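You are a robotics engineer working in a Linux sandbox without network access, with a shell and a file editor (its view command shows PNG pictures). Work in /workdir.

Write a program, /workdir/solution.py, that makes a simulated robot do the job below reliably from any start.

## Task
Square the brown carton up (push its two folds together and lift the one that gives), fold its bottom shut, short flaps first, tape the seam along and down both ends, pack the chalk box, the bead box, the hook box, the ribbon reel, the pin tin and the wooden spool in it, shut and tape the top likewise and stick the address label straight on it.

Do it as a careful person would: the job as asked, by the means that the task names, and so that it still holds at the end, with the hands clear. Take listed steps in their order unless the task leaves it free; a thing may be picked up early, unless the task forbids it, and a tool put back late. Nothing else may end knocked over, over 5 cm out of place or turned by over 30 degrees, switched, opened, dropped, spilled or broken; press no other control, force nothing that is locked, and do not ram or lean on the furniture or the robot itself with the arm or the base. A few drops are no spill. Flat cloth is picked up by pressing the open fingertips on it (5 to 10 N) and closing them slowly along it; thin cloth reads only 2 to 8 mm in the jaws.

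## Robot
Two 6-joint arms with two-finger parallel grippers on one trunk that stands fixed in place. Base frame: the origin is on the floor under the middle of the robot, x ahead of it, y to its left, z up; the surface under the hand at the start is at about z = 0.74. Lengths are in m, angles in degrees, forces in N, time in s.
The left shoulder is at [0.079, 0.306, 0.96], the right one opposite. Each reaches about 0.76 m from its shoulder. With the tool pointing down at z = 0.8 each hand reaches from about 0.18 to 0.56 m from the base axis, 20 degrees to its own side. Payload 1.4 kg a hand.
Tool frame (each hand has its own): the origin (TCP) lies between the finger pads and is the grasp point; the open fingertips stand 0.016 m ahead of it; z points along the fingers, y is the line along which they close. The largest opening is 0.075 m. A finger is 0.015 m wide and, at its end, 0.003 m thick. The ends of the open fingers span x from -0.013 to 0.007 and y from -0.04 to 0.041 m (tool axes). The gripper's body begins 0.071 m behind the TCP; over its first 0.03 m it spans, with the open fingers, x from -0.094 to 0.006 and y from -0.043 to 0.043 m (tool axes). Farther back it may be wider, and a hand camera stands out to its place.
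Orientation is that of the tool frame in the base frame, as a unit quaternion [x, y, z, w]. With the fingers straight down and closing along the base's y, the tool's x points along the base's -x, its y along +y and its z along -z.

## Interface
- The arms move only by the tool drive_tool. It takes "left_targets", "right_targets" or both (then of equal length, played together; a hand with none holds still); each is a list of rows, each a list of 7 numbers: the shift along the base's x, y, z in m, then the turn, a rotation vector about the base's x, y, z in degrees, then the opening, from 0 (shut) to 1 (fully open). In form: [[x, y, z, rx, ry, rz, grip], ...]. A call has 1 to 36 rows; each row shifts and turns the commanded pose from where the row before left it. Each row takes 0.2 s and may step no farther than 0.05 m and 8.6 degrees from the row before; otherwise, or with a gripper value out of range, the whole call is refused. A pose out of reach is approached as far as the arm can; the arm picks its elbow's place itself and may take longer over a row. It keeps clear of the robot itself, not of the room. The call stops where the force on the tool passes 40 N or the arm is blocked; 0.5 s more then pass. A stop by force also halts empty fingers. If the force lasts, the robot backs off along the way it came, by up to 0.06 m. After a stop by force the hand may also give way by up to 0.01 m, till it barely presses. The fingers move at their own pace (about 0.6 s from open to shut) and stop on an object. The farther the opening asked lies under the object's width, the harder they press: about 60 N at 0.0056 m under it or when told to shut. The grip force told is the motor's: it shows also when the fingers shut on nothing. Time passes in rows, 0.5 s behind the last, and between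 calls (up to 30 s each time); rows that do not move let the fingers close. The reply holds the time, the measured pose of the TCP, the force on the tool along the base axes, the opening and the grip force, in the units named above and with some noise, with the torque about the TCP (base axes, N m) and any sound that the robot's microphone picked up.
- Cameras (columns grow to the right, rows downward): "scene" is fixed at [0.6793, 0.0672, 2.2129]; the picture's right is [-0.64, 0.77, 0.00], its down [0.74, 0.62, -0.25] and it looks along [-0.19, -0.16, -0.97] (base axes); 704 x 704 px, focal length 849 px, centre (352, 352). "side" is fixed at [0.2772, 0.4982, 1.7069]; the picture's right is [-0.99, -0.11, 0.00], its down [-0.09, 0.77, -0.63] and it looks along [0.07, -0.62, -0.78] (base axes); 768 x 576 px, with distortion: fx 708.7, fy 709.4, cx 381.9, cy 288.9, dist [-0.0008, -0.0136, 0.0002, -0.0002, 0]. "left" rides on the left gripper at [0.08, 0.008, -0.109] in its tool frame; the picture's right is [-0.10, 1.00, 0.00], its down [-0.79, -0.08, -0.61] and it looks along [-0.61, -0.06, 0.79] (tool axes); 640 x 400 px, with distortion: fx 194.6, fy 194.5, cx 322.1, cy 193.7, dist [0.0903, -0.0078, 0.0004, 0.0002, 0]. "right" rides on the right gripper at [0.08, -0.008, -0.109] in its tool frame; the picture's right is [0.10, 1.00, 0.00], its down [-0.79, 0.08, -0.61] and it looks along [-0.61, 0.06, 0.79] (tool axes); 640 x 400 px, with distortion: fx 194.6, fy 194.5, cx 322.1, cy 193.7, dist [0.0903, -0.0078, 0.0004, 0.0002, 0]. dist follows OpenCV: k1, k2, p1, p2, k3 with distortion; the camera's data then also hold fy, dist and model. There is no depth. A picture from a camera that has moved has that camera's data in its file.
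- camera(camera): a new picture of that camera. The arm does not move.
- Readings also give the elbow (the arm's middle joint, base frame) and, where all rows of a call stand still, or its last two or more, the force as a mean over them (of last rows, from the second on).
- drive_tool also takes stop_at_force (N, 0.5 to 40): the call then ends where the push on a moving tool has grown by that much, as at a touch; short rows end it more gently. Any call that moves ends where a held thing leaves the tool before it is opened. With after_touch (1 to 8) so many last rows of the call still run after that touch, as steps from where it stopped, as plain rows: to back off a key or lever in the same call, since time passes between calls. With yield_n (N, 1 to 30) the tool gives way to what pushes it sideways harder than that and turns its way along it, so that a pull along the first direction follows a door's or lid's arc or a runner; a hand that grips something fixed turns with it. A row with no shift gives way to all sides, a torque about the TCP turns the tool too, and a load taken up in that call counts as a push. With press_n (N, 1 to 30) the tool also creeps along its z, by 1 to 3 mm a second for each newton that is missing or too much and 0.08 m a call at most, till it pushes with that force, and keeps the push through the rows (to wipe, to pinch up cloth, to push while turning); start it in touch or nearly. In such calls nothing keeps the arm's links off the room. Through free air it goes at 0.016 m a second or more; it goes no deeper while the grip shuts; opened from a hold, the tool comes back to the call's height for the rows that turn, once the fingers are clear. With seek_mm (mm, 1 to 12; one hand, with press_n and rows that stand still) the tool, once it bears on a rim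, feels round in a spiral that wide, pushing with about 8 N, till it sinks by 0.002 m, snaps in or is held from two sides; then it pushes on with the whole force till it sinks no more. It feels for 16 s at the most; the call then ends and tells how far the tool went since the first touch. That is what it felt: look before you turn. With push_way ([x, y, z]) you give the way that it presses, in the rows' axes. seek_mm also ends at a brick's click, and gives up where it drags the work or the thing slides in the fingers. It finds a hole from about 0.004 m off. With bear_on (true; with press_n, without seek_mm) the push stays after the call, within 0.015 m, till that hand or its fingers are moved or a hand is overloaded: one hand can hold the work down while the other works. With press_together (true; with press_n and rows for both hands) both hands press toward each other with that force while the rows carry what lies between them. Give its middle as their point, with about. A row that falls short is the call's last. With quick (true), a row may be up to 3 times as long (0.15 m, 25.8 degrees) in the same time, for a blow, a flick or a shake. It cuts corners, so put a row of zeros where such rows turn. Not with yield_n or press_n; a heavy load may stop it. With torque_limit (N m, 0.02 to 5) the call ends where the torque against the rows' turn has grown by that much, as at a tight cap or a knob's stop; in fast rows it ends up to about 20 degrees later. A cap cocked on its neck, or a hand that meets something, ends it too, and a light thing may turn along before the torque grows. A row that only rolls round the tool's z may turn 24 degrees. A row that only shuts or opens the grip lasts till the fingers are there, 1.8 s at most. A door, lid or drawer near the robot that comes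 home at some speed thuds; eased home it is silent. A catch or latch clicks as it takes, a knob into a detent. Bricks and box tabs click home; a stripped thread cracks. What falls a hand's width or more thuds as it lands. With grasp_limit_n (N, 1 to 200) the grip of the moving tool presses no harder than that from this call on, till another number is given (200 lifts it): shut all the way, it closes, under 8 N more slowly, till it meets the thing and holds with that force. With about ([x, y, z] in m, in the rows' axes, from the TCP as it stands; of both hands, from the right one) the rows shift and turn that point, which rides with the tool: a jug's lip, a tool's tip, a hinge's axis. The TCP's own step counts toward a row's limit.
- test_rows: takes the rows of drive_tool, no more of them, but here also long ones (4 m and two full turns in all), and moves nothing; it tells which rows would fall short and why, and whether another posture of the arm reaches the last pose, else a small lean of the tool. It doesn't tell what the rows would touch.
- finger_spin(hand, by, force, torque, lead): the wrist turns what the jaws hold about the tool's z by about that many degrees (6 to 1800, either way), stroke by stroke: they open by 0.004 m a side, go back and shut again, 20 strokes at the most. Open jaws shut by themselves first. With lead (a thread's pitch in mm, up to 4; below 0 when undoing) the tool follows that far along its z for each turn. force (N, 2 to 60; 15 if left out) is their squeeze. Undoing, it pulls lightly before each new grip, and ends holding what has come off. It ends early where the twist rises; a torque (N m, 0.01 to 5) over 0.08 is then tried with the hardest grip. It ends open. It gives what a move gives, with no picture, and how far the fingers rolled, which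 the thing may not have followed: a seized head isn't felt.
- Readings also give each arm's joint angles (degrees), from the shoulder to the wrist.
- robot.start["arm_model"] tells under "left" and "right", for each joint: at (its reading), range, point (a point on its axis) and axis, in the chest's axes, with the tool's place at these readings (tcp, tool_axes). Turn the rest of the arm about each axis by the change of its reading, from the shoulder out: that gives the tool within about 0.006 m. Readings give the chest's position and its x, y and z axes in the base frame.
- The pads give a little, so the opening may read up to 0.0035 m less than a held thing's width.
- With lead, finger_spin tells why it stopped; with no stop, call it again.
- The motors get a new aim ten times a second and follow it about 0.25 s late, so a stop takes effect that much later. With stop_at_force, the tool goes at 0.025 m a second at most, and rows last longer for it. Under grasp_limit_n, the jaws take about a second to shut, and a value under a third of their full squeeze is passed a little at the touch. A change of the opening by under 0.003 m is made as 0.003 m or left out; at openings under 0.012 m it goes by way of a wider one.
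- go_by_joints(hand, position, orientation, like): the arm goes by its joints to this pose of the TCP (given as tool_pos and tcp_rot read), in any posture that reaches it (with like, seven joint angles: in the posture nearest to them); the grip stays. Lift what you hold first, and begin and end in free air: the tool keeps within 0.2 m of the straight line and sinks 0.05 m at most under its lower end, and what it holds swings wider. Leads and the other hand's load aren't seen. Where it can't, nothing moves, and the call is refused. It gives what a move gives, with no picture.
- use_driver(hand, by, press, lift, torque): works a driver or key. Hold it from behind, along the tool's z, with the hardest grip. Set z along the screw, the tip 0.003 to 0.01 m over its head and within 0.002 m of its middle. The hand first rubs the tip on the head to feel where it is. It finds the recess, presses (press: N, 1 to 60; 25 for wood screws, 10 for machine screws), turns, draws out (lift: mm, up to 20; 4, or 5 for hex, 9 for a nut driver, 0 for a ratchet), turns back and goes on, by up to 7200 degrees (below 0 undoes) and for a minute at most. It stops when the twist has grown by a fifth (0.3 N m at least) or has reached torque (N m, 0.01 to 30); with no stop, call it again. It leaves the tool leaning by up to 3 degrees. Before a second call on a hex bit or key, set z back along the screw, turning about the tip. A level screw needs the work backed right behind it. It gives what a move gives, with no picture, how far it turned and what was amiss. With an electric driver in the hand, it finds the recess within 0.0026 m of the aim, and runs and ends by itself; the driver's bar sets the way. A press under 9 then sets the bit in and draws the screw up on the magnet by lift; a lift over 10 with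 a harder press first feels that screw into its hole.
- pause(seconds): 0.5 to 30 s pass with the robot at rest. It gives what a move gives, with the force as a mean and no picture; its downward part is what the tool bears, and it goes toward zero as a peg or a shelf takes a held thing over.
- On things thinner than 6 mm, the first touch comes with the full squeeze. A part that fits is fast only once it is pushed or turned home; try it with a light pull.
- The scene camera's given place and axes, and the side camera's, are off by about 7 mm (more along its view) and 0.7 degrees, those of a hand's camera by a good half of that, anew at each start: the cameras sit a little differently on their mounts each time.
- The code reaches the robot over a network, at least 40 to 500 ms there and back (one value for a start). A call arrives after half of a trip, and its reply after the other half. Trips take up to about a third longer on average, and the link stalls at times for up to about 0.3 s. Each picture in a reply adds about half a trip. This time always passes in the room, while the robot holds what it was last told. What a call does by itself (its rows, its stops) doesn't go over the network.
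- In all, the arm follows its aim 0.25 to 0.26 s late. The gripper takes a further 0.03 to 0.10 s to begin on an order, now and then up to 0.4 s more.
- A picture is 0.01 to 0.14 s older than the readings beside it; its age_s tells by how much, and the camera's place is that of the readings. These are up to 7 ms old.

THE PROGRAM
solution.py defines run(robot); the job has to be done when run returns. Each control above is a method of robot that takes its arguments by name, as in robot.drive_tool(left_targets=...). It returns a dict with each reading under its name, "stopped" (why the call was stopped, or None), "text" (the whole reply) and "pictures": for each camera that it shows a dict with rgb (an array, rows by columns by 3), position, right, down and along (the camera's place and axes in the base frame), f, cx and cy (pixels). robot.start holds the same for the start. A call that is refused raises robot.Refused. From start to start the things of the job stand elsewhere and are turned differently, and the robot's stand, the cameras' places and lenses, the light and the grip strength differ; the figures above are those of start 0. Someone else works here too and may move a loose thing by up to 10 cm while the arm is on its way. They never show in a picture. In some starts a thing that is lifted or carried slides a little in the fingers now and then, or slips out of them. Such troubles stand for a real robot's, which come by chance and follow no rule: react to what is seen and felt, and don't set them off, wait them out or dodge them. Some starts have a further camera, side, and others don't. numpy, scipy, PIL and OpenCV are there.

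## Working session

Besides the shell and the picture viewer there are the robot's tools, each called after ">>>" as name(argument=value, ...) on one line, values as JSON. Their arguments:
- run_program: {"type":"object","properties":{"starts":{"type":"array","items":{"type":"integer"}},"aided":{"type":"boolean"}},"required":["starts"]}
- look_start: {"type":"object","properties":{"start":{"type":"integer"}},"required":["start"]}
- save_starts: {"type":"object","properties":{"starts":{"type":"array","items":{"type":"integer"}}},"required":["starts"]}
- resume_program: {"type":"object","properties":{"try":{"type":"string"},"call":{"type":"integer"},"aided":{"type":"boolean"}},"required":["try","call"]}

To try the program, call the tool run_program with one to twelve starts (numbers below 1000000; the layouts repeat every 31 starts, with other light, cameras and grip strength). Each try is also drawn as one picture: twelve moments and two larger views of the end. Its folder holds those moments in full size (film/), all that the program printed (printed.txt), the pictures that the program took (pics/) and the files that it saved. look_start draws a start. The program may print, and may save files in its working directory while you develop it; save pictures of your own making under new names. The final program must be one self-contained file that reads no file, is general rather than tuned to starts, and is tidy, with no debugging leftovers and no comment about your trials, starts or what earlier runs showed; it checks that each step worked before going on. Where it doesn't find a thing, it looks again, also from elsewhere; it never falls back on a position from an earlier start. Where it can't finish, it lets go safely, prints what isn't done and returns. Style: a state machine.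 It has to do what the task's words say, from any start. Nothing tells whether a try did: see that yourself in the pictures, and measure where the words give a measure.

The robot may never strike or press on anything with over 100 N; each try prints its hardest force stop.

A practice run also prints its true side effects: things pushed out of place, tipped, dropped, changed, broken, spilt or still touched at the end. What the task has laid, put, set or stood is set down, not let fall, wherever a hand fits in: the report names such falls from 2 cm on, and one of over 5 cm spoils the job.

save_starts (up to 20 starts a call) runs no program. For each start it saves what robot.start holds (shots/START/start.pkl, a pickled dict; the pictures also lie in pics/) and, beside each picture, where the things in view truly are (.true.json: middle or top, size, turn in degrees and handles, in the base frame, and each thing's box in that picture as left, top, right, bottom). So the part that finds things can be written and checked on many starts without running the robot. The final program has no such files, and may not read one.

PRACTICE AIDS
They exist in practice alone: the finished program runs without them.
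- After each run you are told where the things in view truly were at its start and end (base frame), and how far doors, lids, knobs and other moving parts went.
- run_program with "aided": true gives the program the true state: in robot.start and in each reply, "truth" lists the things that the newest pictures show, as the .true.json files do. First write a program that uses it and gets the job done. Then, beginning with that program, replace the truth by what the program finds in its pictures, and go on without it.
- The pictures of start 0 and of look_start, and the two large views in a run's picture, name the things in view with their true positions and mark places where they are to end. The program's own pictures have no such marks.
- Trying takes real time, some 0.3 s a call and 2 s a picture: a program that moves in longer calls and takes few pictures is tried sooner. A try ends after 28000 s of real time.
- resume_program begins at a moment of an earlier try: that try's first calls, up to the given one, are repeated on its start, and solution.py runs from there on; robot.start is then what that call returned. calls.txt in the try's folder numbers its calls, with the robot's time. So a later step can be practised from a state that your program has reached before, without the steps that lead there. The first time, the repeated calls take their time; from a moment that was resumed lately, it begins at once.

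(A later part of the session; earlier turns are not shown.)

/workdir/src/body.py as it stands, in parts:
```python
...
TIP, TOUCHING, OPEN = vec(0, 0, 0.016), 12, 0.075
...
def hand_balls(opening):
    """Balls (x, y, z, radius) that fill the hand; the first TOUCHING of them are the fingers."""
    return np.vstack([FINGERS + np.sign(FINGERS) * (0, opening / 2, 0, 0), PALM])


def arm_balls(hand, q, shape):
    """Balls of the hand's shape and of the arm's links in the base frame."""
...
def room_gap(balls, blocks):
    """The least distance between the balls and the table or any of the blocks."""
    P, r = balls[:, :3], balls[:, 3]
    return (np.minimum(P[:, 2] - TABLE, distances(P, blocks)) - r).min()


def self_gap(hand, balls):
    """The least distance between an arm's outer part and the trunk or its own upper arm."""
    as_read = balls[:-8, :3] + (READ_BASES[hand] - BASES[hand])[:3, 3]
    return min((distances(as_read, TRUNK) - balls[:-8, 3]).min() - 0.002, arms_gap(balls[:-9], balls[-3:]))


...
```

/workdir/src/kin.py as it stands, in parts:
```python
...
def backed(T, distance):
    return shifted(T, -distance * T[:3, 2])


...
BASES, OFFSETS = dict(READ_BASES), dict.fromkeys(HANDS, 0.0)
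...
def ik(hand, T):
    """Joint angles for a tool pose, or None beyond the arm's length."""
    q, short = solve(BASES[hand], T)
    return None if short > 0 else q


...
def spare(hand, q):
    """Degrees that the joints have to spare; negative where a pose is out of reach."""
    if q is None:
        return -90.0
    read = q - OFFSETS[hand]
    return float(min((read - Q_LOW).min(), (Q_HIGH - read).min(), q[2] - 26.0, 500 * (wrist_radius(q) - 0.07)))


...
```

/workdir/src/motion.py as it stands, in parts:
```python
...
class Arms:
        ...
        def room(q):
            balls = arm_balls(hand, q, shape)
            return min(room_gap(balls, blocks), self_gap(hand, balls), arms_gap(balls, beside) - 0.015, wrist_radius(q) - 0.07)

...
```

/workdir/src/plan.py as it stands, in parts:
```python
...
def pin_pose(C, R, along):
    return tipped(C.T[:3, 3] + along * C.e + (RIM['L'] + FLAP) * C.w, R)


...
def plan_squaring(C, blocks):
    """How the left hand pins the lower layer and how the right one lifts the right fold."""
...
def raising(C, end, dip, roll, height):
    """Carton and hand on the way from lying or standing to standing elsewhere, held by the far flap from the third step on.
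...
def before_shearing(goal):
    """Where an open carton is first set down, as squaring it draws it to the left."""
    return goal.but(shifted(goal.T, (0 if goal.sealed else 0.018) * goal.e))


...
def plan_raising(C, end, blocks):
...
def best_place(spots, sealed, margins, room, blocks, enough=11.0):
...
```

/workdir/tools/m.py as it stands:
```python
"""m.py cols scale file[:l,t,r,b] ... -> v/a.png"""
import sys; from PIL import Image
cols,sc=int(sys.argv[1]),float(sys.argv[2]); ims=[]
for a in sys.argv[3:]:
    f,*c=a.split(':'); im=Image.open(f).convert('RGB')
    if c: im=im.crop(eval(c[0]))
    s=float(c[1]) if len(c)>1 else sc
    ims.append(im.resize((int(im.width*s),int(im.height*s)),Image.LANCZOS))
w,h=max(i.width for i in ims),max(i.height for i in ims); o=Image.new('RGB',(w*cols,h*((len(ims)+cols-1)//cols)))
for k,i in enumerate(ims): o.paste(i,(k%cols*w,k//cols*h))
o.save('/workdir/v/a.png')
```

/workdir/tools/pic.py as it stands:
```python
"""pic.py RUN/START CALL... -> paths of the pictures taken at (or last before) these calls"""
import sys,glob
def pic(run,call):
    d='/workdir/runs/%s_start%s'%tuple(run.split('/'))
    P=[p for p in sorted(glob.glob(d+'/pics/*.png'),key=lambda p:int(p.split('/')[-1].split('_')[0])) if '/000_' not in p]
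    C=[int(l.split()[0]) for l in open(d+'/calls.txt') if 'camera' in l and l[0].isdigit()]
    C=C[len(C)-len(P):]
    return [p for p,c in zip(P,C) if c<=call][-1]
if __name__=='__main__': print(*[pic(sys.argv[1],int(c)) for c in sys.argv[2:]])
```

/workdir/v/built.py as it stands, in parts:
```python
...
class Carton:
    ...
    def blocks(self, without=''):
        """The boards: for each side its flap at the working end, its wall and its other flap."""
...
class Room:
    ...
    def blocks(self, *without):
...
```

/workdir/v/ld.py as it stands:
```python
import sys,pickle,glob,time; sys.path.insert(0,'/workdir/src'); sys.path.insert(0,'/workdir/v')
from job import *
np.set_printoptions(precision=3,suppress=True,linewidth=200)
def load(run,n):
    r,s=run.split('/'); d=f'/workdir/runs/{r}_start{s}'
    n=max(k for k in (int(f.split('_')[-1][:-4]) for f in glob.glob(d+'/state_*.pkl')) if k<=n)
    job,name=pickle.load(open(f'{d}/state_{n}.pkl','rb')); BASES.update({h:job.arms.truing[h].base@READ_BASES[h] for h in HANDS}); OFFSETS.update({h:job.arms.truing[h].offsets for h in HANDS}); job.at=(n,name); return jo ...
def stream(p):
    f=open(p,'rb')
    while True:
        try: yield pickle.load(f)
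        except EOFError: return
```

View /workdir/v/a.png

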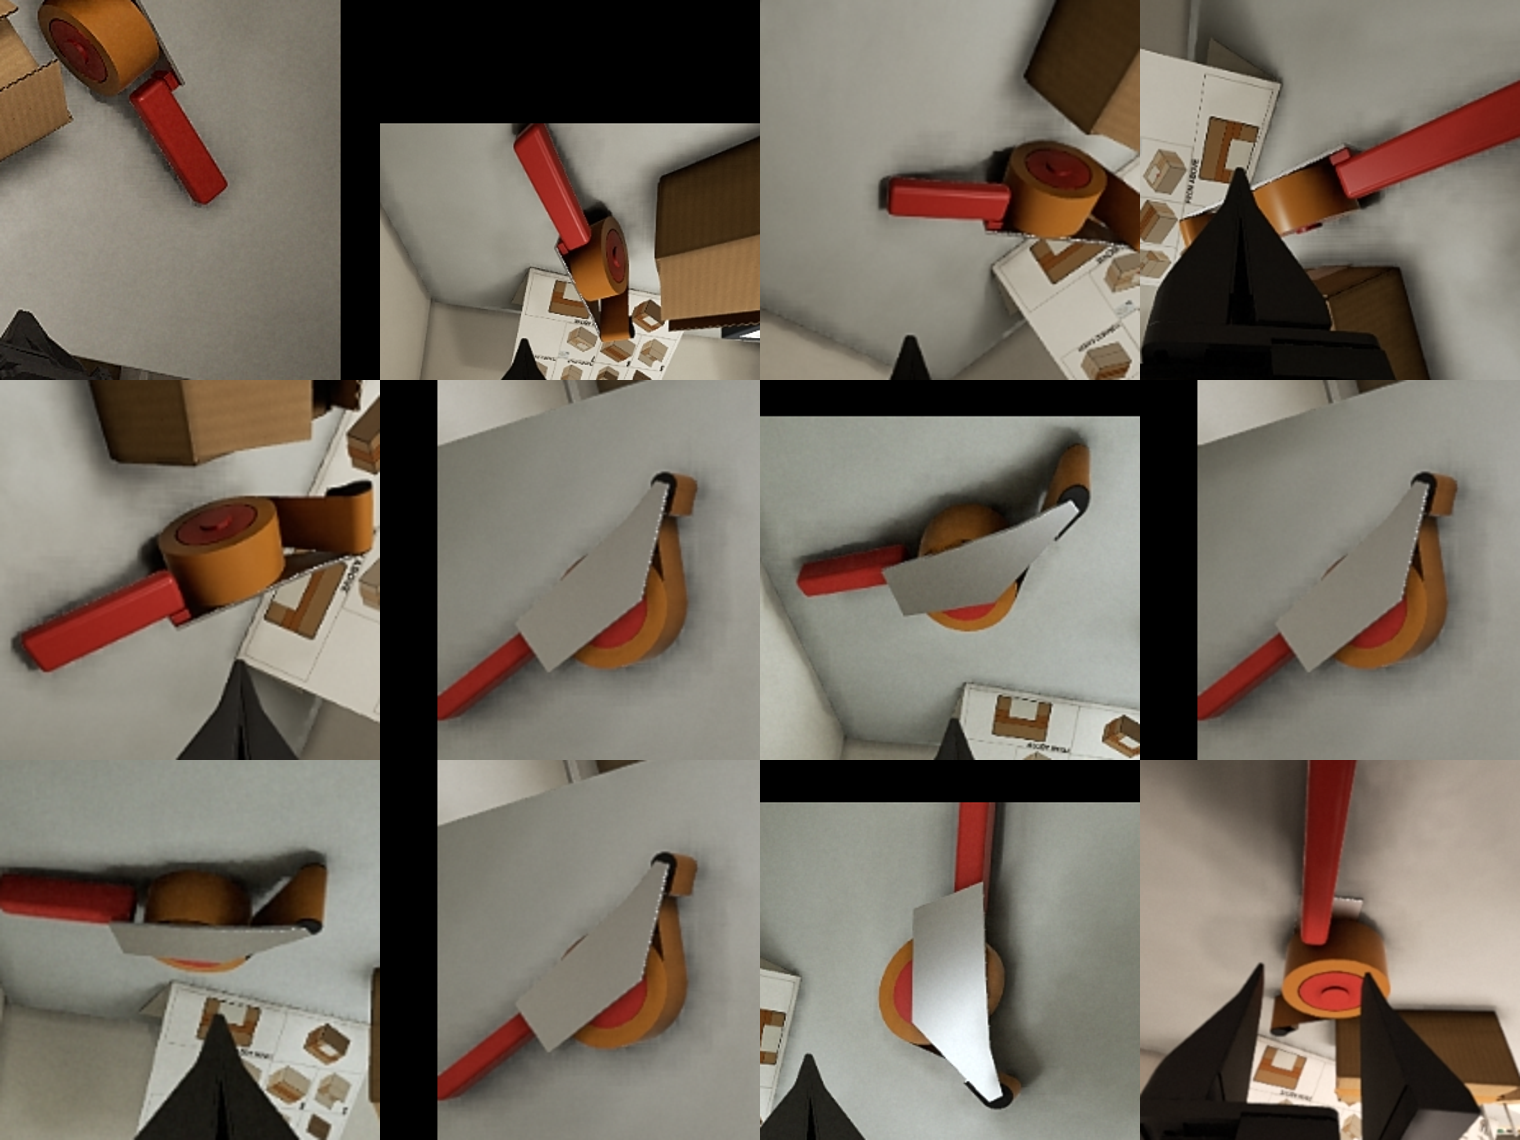

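```bash
cd /workdir; cat > /tmp/s.py <<'E'
import sys; sys.path.insert(0,'/workdir/v')
from ld import *
def why(hand,T,op,blocks):
    q=ik(hand,T)
    if q is None: return 'far'
    b=arm_balls(hand,q,hand_balls(op)); return 'q%s sp%.0f self%.0f room%.0f'%(np.round(q-OFFSETS[hand]).astype(int),spare(hand,q),1000*self_gap(hand,b)-8,1000*room_gap(b[TOUCHING:],blocks))
if __name__=='__main__':
  j=load('101/46',135); C=j.carton; B=j.room.blocks(); print(BASES['right'][:3,3],OFFSETS['right'])
  m,goal=best_place(FOLDING_SPOTS,False,short_flap_margins,j.room,B); print(m,goal.middle,goal.yaw)
  print(plan_raising(C,before_shearing(goal),B))
  for o in ((30,-90,.02),(44,-90,.02),(44,90,.02),(52,90,.02)):
    st=raising(C,before_shearing(goal),*o); print(o)
    for T in [backed(st[0][1],0.035)]+[T for _,T in st[:2]]: print('  ',why('right',T,0.04,B))
E
cp /tmp/s.py v/why.py; python3 /tmp/s.py; cat v/dry.py
```

```text
[ 0.057 -0.297  0.959] [-0.031  0.039  0.141 -1.589 -0.782  1.211]
11.020006126089985 [ 0.42  -0.21   0.866] -78.0
(np.float64(-10.707310169363218), (44, -90, 0.02))
(30, -90, 0.02)
   q[ 60 -17 157  32 -58 -13] sp18 self-44 room158
   q[ 49 -15 163   9 -55 -31] sp12 self-18 room140
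   q[ 37 -25 156  12 -48 -49] sp19 self28 room161
(44, -90, 0.02)
   q[ 49 -24 152  38 -42 -24] sp23 self-15 room161
   q[ 41 -19 156  22 -40 -34] sp19 self-1 room153
   q[ 30 -23 146  28 -35 -47] sp29 self53 room161
(44, 90, 0.02)
   q[ 32 -59 164  47 -35 135] sp-17 self-12 room161
   q[ 20 -53 170  29 -29 123] sp-5 self-13 room153
   q[  7 -45 156  29 -21 112] sp6 self45 room161
(52, 90, 0.02)
   q[ 21 -53 159  48 -25 128] sp-10 self-4 room161
   q[ 14 -46 164  32 -21 120] sp-2 self5 room160
   q[  4 -38 150  35 -16 111] sp7 self59 room161
"""kinematic dry run: dry.py [-v] seed layouts..."""
import sys,time,builtins,traceback; sys.path[:0]=['/workdir/src','/workdir/v']
import kin; V='-v' in sys.argv; A=[a for a in sys.argv[1:] if a!='-v']
NOTES=[]
def TR(*a):
    if V: print('   ',*[np.round(x,3) if isinstance(x,(float,np.ndarray)) else x for x in a])
kin.TRACE=TR
from job import *
import job as J,job2,job3,job4,job5,job1
from rooms import room,flat
class Bot:
    class Refused(Exception): pass
    def __init__(s): s.T={h:chain(READ_BASES[h],vec(18*SIDE[h],7,103,70,0,0))[-1] for h in HANDS}; s.w=dict.fromkeys(HANDS,.075); s.obj=dict.fromkeys(HANDS,0); s.t=0
    def pause(s,**k):
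        r=dict(stopped=None,text='')
        for h in HANDS: r.update({h+'_tool_pos':s.T[h][:3,3],h+'_tcp_rot':Rot.from_matrix(s.T[h][:3,:3]).as_quat(),h+'_grip_width':s.w[h],h+'_force':[0,0,0]})
        return r
    def drive_tool(s,**k):
        for h in HANDS:
            for r in k.get(h+'_targets',[]):
                s.T[h]=frame(s.T[h][:3,3]+r[:3],spin(r[3:6])@s.T[h][:3,:3]); s.t+=.2
                if r[6]>0: s.obj[h]=0
                s.w[h]=max(r[6]*OPEN,s.obj[h])
        s.t+=.8; return s.pause()
class Dry(Job):
    def survey(s):
        s.arms.true_up({h:Truing(h,s.rng.normal(size=23)*(seed>0)) for h in HANDS}); s.room=room(s.lay); s.carton=flat(s.lay); s.gun_home=s.room.seen['tape gun']; s.eyes.scene_eye=vec(.68,.07,2.2)
        s.arms.feel=lambda h,step,trail:(s.arms.shift(h,3*step),s.arms.tip(h)[2]+(0.004 if step[:2].any() else -0.002))[1]
        g=s.arms.grip
        def grip(h,o,**k):
            if o==0: s.arms.robot.obj[h]=s.wide
            g(h,o,**k)
        s.arms.grip=grip; s.park(); return s.clear_bench
    def locate(s,spread,watchers=HANDS,cameras=(),guesses=()):
        for h in watchers: s.eyes.watch(h,s.carton.middle,.16,s.around()) or NOTES.append('nowatch')
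        if len(guesses)==2 and guesses[1].f[2]<-0.08 and abs(guesses[1].w[2])>.5: s.carton=guesses[1]
        elif watchers: d=np.zeros(11); d[[0,1,5]]=s.rng.normal(size=3)*(.004,.004,1.2)*(seed>0); s.carton=s.carton.nudged(d)
        if s.carton.flaps['N']==88: s.carton=s.carton.but(**SHUT)
        return s.carton
    def review(s): pass
    def note(s,*a): pass
    def approach(s,h,n,hover,o): s.go(h,hover(s.room.seen[n]),o); s.wide=0.021 if 'gun' in n else s.wide; return s.room.seen[n]
    def pinch(s,h,f): s.wide=.0035; Job.pinch(s,h,f)
    def lift_item(s,n,take): s.wide=girth(s.room.seen[n].kind,take[1]); s.lifts+=1; Job.lift_item(s,n,take)
    def strips(s): return [5]
    def peel(s): s.wide=0; Job.peel(s)
    def views_of_label(s,p): yield type('V',(),dict(camera=''))
    def find_label(s): return label_place(s.carton)
job5.search_hanging=lambda v,L:(1,np.eye(4))
rq=job2.required
def req(plan,what):
    if plan[0]<4 and what!='take an item': NOTES.append('%s %.0f'%(what,plan[0]))
    return rq(plan,what)
for m in (J,job2,job3,job4,job5): m.required=req
builtins.PEEK=lambda *a:None
builtins.BLAME=lambda: print('     at','<'.join('%s:%d'%(f.name,f.lineno) for f in traceback.extract_tb(sys.exc_info()[2])[:1:-1]))
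def CP(j,st):
    t=time.process_time(); 
    if t-j.t>12: NOTES.append('cpu %s %.0f'%(j.st,t-j.t))
    j.t,j.st=t,st.__name__; V and print('==',st.__name__)
builtins.CHECKPOINT=CP
J.TRIES=4
def make(l):
    j=Dry(Bot()); j.lay=l; j.rng=np.random.default_rng(seed*100+l); j.lifts=0; j.t=time.process_time(); return j
seed=int(A[0]) if A else 0
if __name__=='__main__':
  for l in map(int,A[1:]):
    t=time.process_time(); NOTES.clear(); j=make(l); out=[]; real=builtins.print
    if not V: builtins.print=lambda *a:out.append(' '.join(map(str,a)))
    try: j.run(j.survey)
    except Exception: out.append(''.join(traceback.format_exc().splitlines(True)[-5:]))
    builtins.print=real
    print(l,'t%.0f cpu%.0f lifts%d'%(j.arms.robot.t,time.process_time()-t,j.lifts),'; '.join(dict.fromkeys(NOTES)),'|',' '.join(o.strip()[:20 if o.startswith('Not') else 500] for o in dict.fromkeys(out)),flush=True)
```

```bash
cd /workdir && cat > /tmp/s.py <<'E'
import sys; sys.path.insert(0,'/workdir/v')
from why import *
for n,k,kw,r in stream('runs/101_start33/calls.pkl'):
    if 77<=n<=90 and 'left_targets' in kw: print(n,np.round(np.sum(kw['left_targets'],axis=0)[:3]*1000,1),r['left_tool_pos'],r['left_joint angles'],r['left_torque'])
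j=load('101/33',62); C=j.carton
m,(pin,lifter)=plan_squaring(C,j.room.blocks()); T=pin_pose(C,*pin); print(m,T,why('left',T,0,j.room.blocks()))
print(j.room.seen['wooden spool'].place)
E
python3 /tmp/s.py; python3 tools/m.py 2 1 $(python3 tools/pic.py 101/33 91 93)
```

```text
77 [  0.1  -0.  -43.7] [0.3804, -0.0298, 0.7594] [55.2, 42.5, 0.0, 107.6, 0.4, 107.0, -38.8] [0.02, 0.01, 0.01]
78 [-0. -0. -2.] [0.3816, -0.0307, 0.7565] [55.2, 43.3, 0.0, 107.0, 0.2, 107.1, -38.9] [-0.03, 0.03, -0.01]
79 [-0. -0. -2.] [0.381, -0.0305, 0.7548] [55.2, 43.5, 0.0, 107.1, 0.2, 107.1, -38.9] [-0.01, -0.02, -0.01]
80 [-0. -0. -2.] [0.3818, -0.0301, 0.7529] [55.2, 43.8, 0.0, 107.0, -0.2, 107.2, -38.9] [0.01, 0.0, 0.04]
81 [-0. -0. -2.] [0.3829, -0.031, 0.752] [55.2, 44.1, 0.0, 107.1, -0.9, 107.4, -38.9] [-0.03, 0.03, 0.01]
82 [-0. -0. -2.] [0.384, -0.0314, 0.7513] [55.2, 44.4, 0.0, 107.0, -1.4, 107.8, -38.9] [-0.05, 0.03, -0.01]
83 [-0. -0. -2.] [0.3848, -0.0321, 0.7506] [55.3, 44.6, 0.0, 106.9, -1.9, 108.1, -38.9] [-0.1, 0.06, -0.01]
84 [ 6.9 -0.4 12.2] [0.3891, -0.0305, 0.7593] [54.6, 43.6, 0.0, 105.8, 1.0, 107.4, -39.4] [0.02, -0.03, -0.01]
85 [ 0.5  0.1 -1.3] [0.3899, -0.0302, 0.7585] [54.5, 43.8, 0.0, 105.6, 1.0, 107.4, -39.5] [0.05, 0.02, 0.03]
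86 [-0.  -0.1 -0.7] [0.3898, -0.0301, 0.7583] [54.5, 43.8, 0.0, 105.6, 1.0, 107.4, -39.5] [0.0, 0.02, 0.0]
87 [13.7 -1.1 -0.1] [0.4034, -0.032, 0.758] [53.1, 45.1, 0.0, 103.1, 1.4, 106.7, -40.8] [-0.01, -0.05, 0.02]
88 [ 0.5 -0.1 -2. ] [0.4042, -0.0318, 0.7568] [52.8, 45.3, 0.0, 103.0, 1.4, 106.2, -40.8] [0.02, -0.03, 0.02]
89 [ 0.5 -0.1 -2. ] [0.4048, -0.0316, 0.7561] [52.8, 45.5, 0.0, 102.9, 1.3, 106.3, -41.0] [0.04, 0.01, 0.01]
90 [-36.6  25.  -29.5] [0.4023, -0.0284, 0.7515] [53.0, 45.8, 0.0, 103.8, 0.5, 106.7, -41.2] [-0.03, -0.18, 0.02]
12.323166772284333 [[ 0.06   0.832  0.552  0.387]
 [ 0.956  0.112 -0.271 -0.044]
 [-0.287  0.544 -0.789  0.756]
 [ 0.     0.     0.     1.   ]] q[-53  47 104   1  16  41] sp71 self89 room14
[ 0.331 -0.082  0.781]
```

View /workdir/v/a.png

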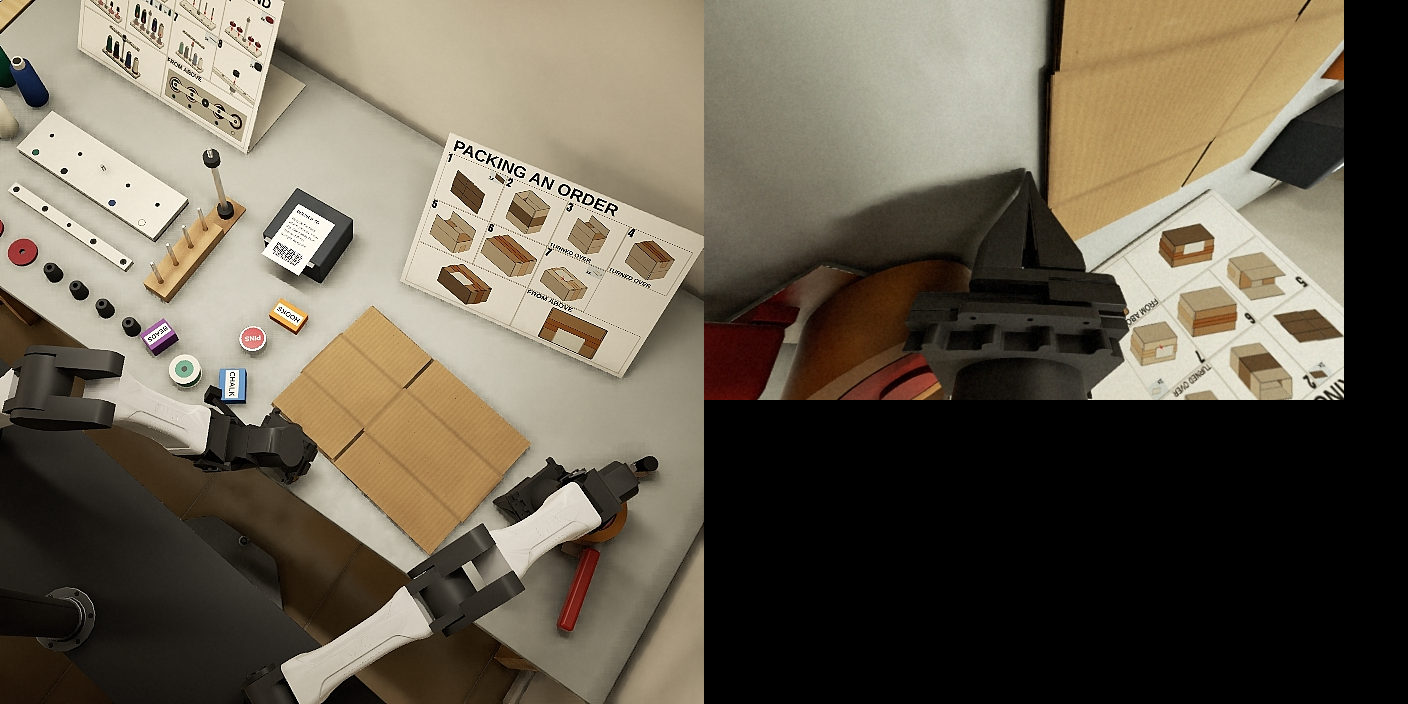

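```bash
cd /workdir; wc -l src/*.py; cat src/motion.py
```

```text
   114 src/body.py
    77 src/calib.py
    74 src/carton.py
    33 src/dev.py
   109 src/dev0.py
    90 src/eyes.py
   214 src/find.py
    91 src/harness.py
   318 src/job.py
   180 src/job1.py
   254 src/job2.py
   116 src/job3.py
   130 src/job4.py
    86 src/job5.py
   231 src/kin.py
   246 src/motion.py
   686 src/plan.py
    61 src/room.py
   265 src/vision.py
  3375 total
from plan import *


# ---------------------------------------------------------------- moving the arms

PARK = {'left': vec(25, -12, 95, 70, 0, 0), 'right': vec(5, -25, 85, 70, 0, 0)}
NO_LOAD = np.zeros((0, 4))


def between(A, B, step=0.03, turn_step=7.0):
    """Poses on the straight way from A to B, without A."""
    d, a = gap(A, B)
    n = max(1, math.ceil(max(d / step, a / turn_step) - 1e-6))
    return [blend(A, B, (i + 1) / n) for i in range(n)]


def by_joints(hand, qa, qb, step=0.036, turn_step=7.5):
    """Poses on the way from one set of joint angles to another, without the first."""
    n = max(1, int(np.abs(qb - qa).max() / turn_step))
    while True:
        poses = [fk(hand, qa + (qb - qa) * i / n) for i in range(n + 1)]
        steps = np.array([gap(a, b) for a, b in zip(poses, poses[1:])]).max(axis=0)
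        over = max(steps[0] / step, steps[1] / turn_step)
        if over <= 1:
            return poses[1:]
        n = max(n + 1, int(n * over))


def joint_distance(a, b):
    return np.linalg.norm((a - b) * (1, 1, 0.8, 0.5, 0.4, 0.25))


class Route:
    """Finds joint angles on a way between two sets of them. Away from its ends, the room on it is at least the berth."""

    def __init__(self, start, goal, room, berth, rng):
        self.start, self.goal, self.room, self.berth, self.rng = start, goal, room, berth, rng
        self.ends = [(q, min(room(q), berth) - 0.004) for q in (start, goal)]

    def clear(self, *way):
        for a, b in zip(way, way[1:]):
            n = int(joint_distance(a, b) / 2.0) + 1
            for i in sorted(range(1, n + 1), key=lambda k: -(k & -k)):
                q = a + (b - a) * i / n
                if self.room(q) < min([self.berth] + [least + 0.001 * joint_distance(q, end) for end, least in self.ends]):
                    return False
        return True

    def near(self, q, spread):
        q = q + spread * self.rng.normal(size=6) * vec(12, 10, 14, 16, 18, 25)
        return np.clip(q, Q_LOW + vec(8, 8, 27, 8, 8, 8), Q_HIGH - 8)

    def find(self, vias):
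        for way in [[self.start, self.goal]] + [[self.start, via, self.goal] for via in vias]:
            if self.clear(*way):
                return way
        trees = [[[self.start]], [[self.goal]]]
        for k in range(1000):
            tree, opposite = trees[k % 2], trees[1 - k % 2]
            branch = tree[self.rng.integers(len(tree)) if k > 60 else 0]
            q = self.near(branch[-1] + vec(0, -9, -3, 0, 0, 0), self.rng.uniform(0.3, 1.6))
            if self.clear(branch[-1], q):
                tree.append(branch + [q])
                for rest in sorted(opposite, key=lambda way: joint_distance(q, way[-1]))[:2]:
                    if self.clear(q, rest[-1]):
                        return self.tightened((tree[-1] + rest[::-1])[::-1 if k % 2 else 1])
        return None

    def tightened(self, way):
        """The way with its corners left out or drawn in as far as it stays clear."""
        for k in range(600):
            if len(way) == 2:
                break
            i = 1 + k % (len(way) - 2)
            a, corner, b = way[i - 1:i + 2]
            q = self.near(corner + self.rng.random(6) ** 3 * (a + self.rng.random() * (b - a) - corner), 0.2)
            if k % 100 < 10 and self.clear(a, b):
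                del way[i]
            elif sum(joint_distance(end, corner) - joint_distance(end, q) for end in (a, b)) > 1 and self.clear(a, q, b):
                way[i] = q
        return way


class Arms:
    """Drives the two arms. Poses are true ones unless they are called read; cmd is what a hand was last told."""

    def __init__(self, robot):
        self.robot = robot
        self.last = robot.pause(seconds=0.5)
        self.sent = {h: self.read(h) for h in HANDS}
        self.opening = {h: min(OPEN, self.width(h)) for h in HANDS}
        self.load = dict.fromkeys(HANDS, NO_LOAD)
        self.weight = dict.fromkeys(HANDS, (0.0, TIP))
        self.sounds = []
        self.rng = np.random.default_rng(1)
        self.true_up({h: Truing(h) for h in HANDS})

    def true_up(self, truing):
        self.truing = truing
        BASES.update({h: truing[h].base @ READ_BASES[h] for h in HANDS})
        OFFSETS.update({h: truing[h].offsets for h in HANDS})
        self.cmd = {h: truing[h].true(self.sent[h]) for h in HANDS}

    def read(self, hand):
        return frame(self.last[hand + '_tool_pos'], Rot.from_quat(self.last[hand + '_tcp_rot']).as_matrix())

    def bearing(self, hand, T):
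        weight, point = self.weight[hand]
        return [(weight * UP, apply(T, point))]

    def pose(self, hand, pushes=()):
        T = self.truing[hand].true(self.read(hand))
        return loaded(hand, T, [*pushes, *self.bearing(hand, T)], -GIVE_UNREAD)

    def aim(self, hand, T):
        return self.truing[hand].read(loaded(hand, T, self.bearing(hand, T)))

    def tip(self, hand, pushes=()):
        return apply(self.pose(hand, pushes), TIP)

    def width(self, hand):
        return self.last[hand + '_grip_width']

    def force(self, hand):
        return np.array(self.last[hand + '_force'], float)

    def joints(self, hand):
        return reach(hand, self.pose(hand))

    def shape(self, hand):
        return np.vstack([hand_balls(max(self.opening[hand], self.width(hand))), self.load[hand]])

    def balls(self, hand):
        return arm_balls(hand, self.joints(hand), self.shape(hand))

    def play(self, paths, openings=None, **options):
        """Runs through the poses of one or both hands. Returns why it stopped early, or None."""
        self.opening.update(openings or {})
        aims = [{h: self.sent[h] for h in paths}]
        for i in range(max(len(p) for p in paths.values())):
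            was, goal = aims[-1], {h: self.aim(h, p[min(i, len(p) - 1)]) for h, p in paths.items()}
            n = int(np.max([vec(*gap(was[h], goal[h])) / (0.049, 8.5) for h in paths])) + 1
            aims += [{h: blend(was[h], goal[h], (k + 1) / n) for h in paths} for k in range(n)]
        for i in range(0, len(aims) - 1, 36):
            part = aims[i:i + 37]
            rows = {h + '_targets': [[*map(float, (b[h] - a[h])[:3, 3]), *map(float, rotvec(b[h][:3, :3] @ a[h][:3, :3].T)),
                                      float(np.clip(self.opening[h] / OPEN, 0, 1))] for a, b in zip(part, part[1:])]
                    for h in paths}
            self.last = self.robot.drive_tool(**rows, **options)
            lines = self.last['text'].split('\n')
            self.sounds += [s.strip() for line in lines if line.startswith('heard:') for s in line[6:].split(',')]
            stop = self.last['stopped'] or next((line for line in lines if 'out of reach' in line), None)
            if stop:
                self.sent.update({h: self.read(h) for h in paths})
                self.cmd.update({h: self.pose(h) for h in paths})
                return stop
            self.sent.update(part[-1])
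        self.cmd.update({h: p[-1] for h, p in paths.items()})
        return None

    def run(self, paths, openings=None, **options):
        stop = self.play(paths, openings, **options)
        if stop:
            raise Trouble(stop)

    def line(self, hand, *poses, step=0.02, opening=None, **options):
        path = [self.cmd[hand]]
        for T in poses:
            path += between(path[-1], T, step)
        self.run({hand: path[1:]}, None if opening is None else {hand: opening}, **options)

    def both(self, *pairs, step=0.02):
        """Moves the two hands together through pairs of poses."""
        paths = {h: [self.cmd[h]] for h in HANDS}
        for pair in pairs:
            n = max(len(between(paths[h][-1], pair[h], step)) for h in HANDS)
            for h in HANDS:
                paths[h] += [blend(paths[h][-1], pair[h], (i + 1) / n) for i in range(n)]
        self.run({h: p[1:] for h, p in paths.items()})

    def shift(self, hand, d, **options):
        self.line(hand, shifted(self.cmd[hand], d), **options)

    def grip(self, hand, opening, **options):
        self.run({hand: [self.cmd[hand]]}, {hand: opening}, **options)

    def settle(self, hand, T, within=0.0015):
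        """Makes up for the friction of the joints till the fingertips are where T has them."""
        for _ in range(2):
            miss = apply(T, TIP) - self.tip(hand)
            if np.abs(miss).max() > within:
                self.shift(hand, 0.7 * miss, step=0.004)

    def lag(self, hand):
        """How far the fingertips stand above where they were told to go."""
        return (self.tip(hand) - apply(self.cmd[hand], TIP))[2]

    def feel(self, hand, step, trail):
        """Lowers a hand step by step till it lags more than it does in free air. Returns the height of what it touches."""
        for _ in range(16):
            self.shift(hand, step)
            beyond = self.lag(hand) - trail
            TRACE('feel', hand, self.tip(hand)[2], beyond, self.force(hand))
            if beyond > 0.0032:
                return self.tip(hand)[2] + 0.2 * beyond
        raise Trouble('the %s hand found nothing to touch' % hand)

    def travel(self, hand, T, blocks, opening=None, step=0.036, via=None):
        """Takes a hand to T through free air, by way of another pose if that helps."""
        if opening is not None:
            self.opening[hand] = opening
        shape, beside, vias = self.shape(hand), self.balls(other(hand)), [] if via is None else [ik(hand, via)]

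        def room(q):
            balls = arm_balls(hand, q, shape)
            return min(room_gap(balls, blocks), self_gap(hand, balls), arms_gap(balls, beside) - 0.015, wrist_radius(q) - 0.07)

        routes = (Route(self.joints(hand), reach(hand, T), room, berth, self.rng) for berth in (0.035, 0.015))
        way = next(filter(None, (route.find([q for q in vias if spare(hand, q) > 0]) for route in routes)), None)
        if not way:
            raise Trouble('no clear way for the %s arm' % hand)
        self.run({hand: [P for a, b in zip(way, way[1:]) for P in by_joints(hand, a, b, step, 7.5 * step / 0.036)]})

    def park(self, hand, blocks):
        if np.abs(self.joints(hand) - PARK[hand]).max() > 6:
            self.travel(hand, fk(hand, PARK[hand]), blocks)

    def withdraw(self, hand, blocks):
        """Takes a hand out of tight quarters, by short straight moves that gain the most room."""
        shape, beside = self.shape(hand), self.balls(other(hand))

        def crowding(T):
            q = ik(hand, T)
            if spare(hand, q) < -2:
                return math.inf
            balls = arm_balls(hand, q, shape)
            gaps = np.minimum(distances(balls[:, :3], blocks), balls[:, 2] - TABLE) - balls[:, 3]
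            return (np.maximum(0.02 - np.append(gaps, [self_gap(hand, balls) - 0.01, arms_gap(balls, beside) - 0.02] * 3), 0) ** 2).sum()

        for _ in range(7):
            T = self.pose(hand)
            if crowding(T) < 1e-4:
                break
            ways = [UP, -T[:3, 2]] + [heading(az, dip) for az in range(0, 360, 45) for dip in (0, -45)]
            way = min(ways, key=lambda d: sum(crowding(shifted(T, s * d)) for s in (0.01, 0.02, 0.03, 0.04)) * (1 - 0.15 * d[2]))
            self.play({hand: between(T, shifted(T, 0.03 * way), 0.01)})
```

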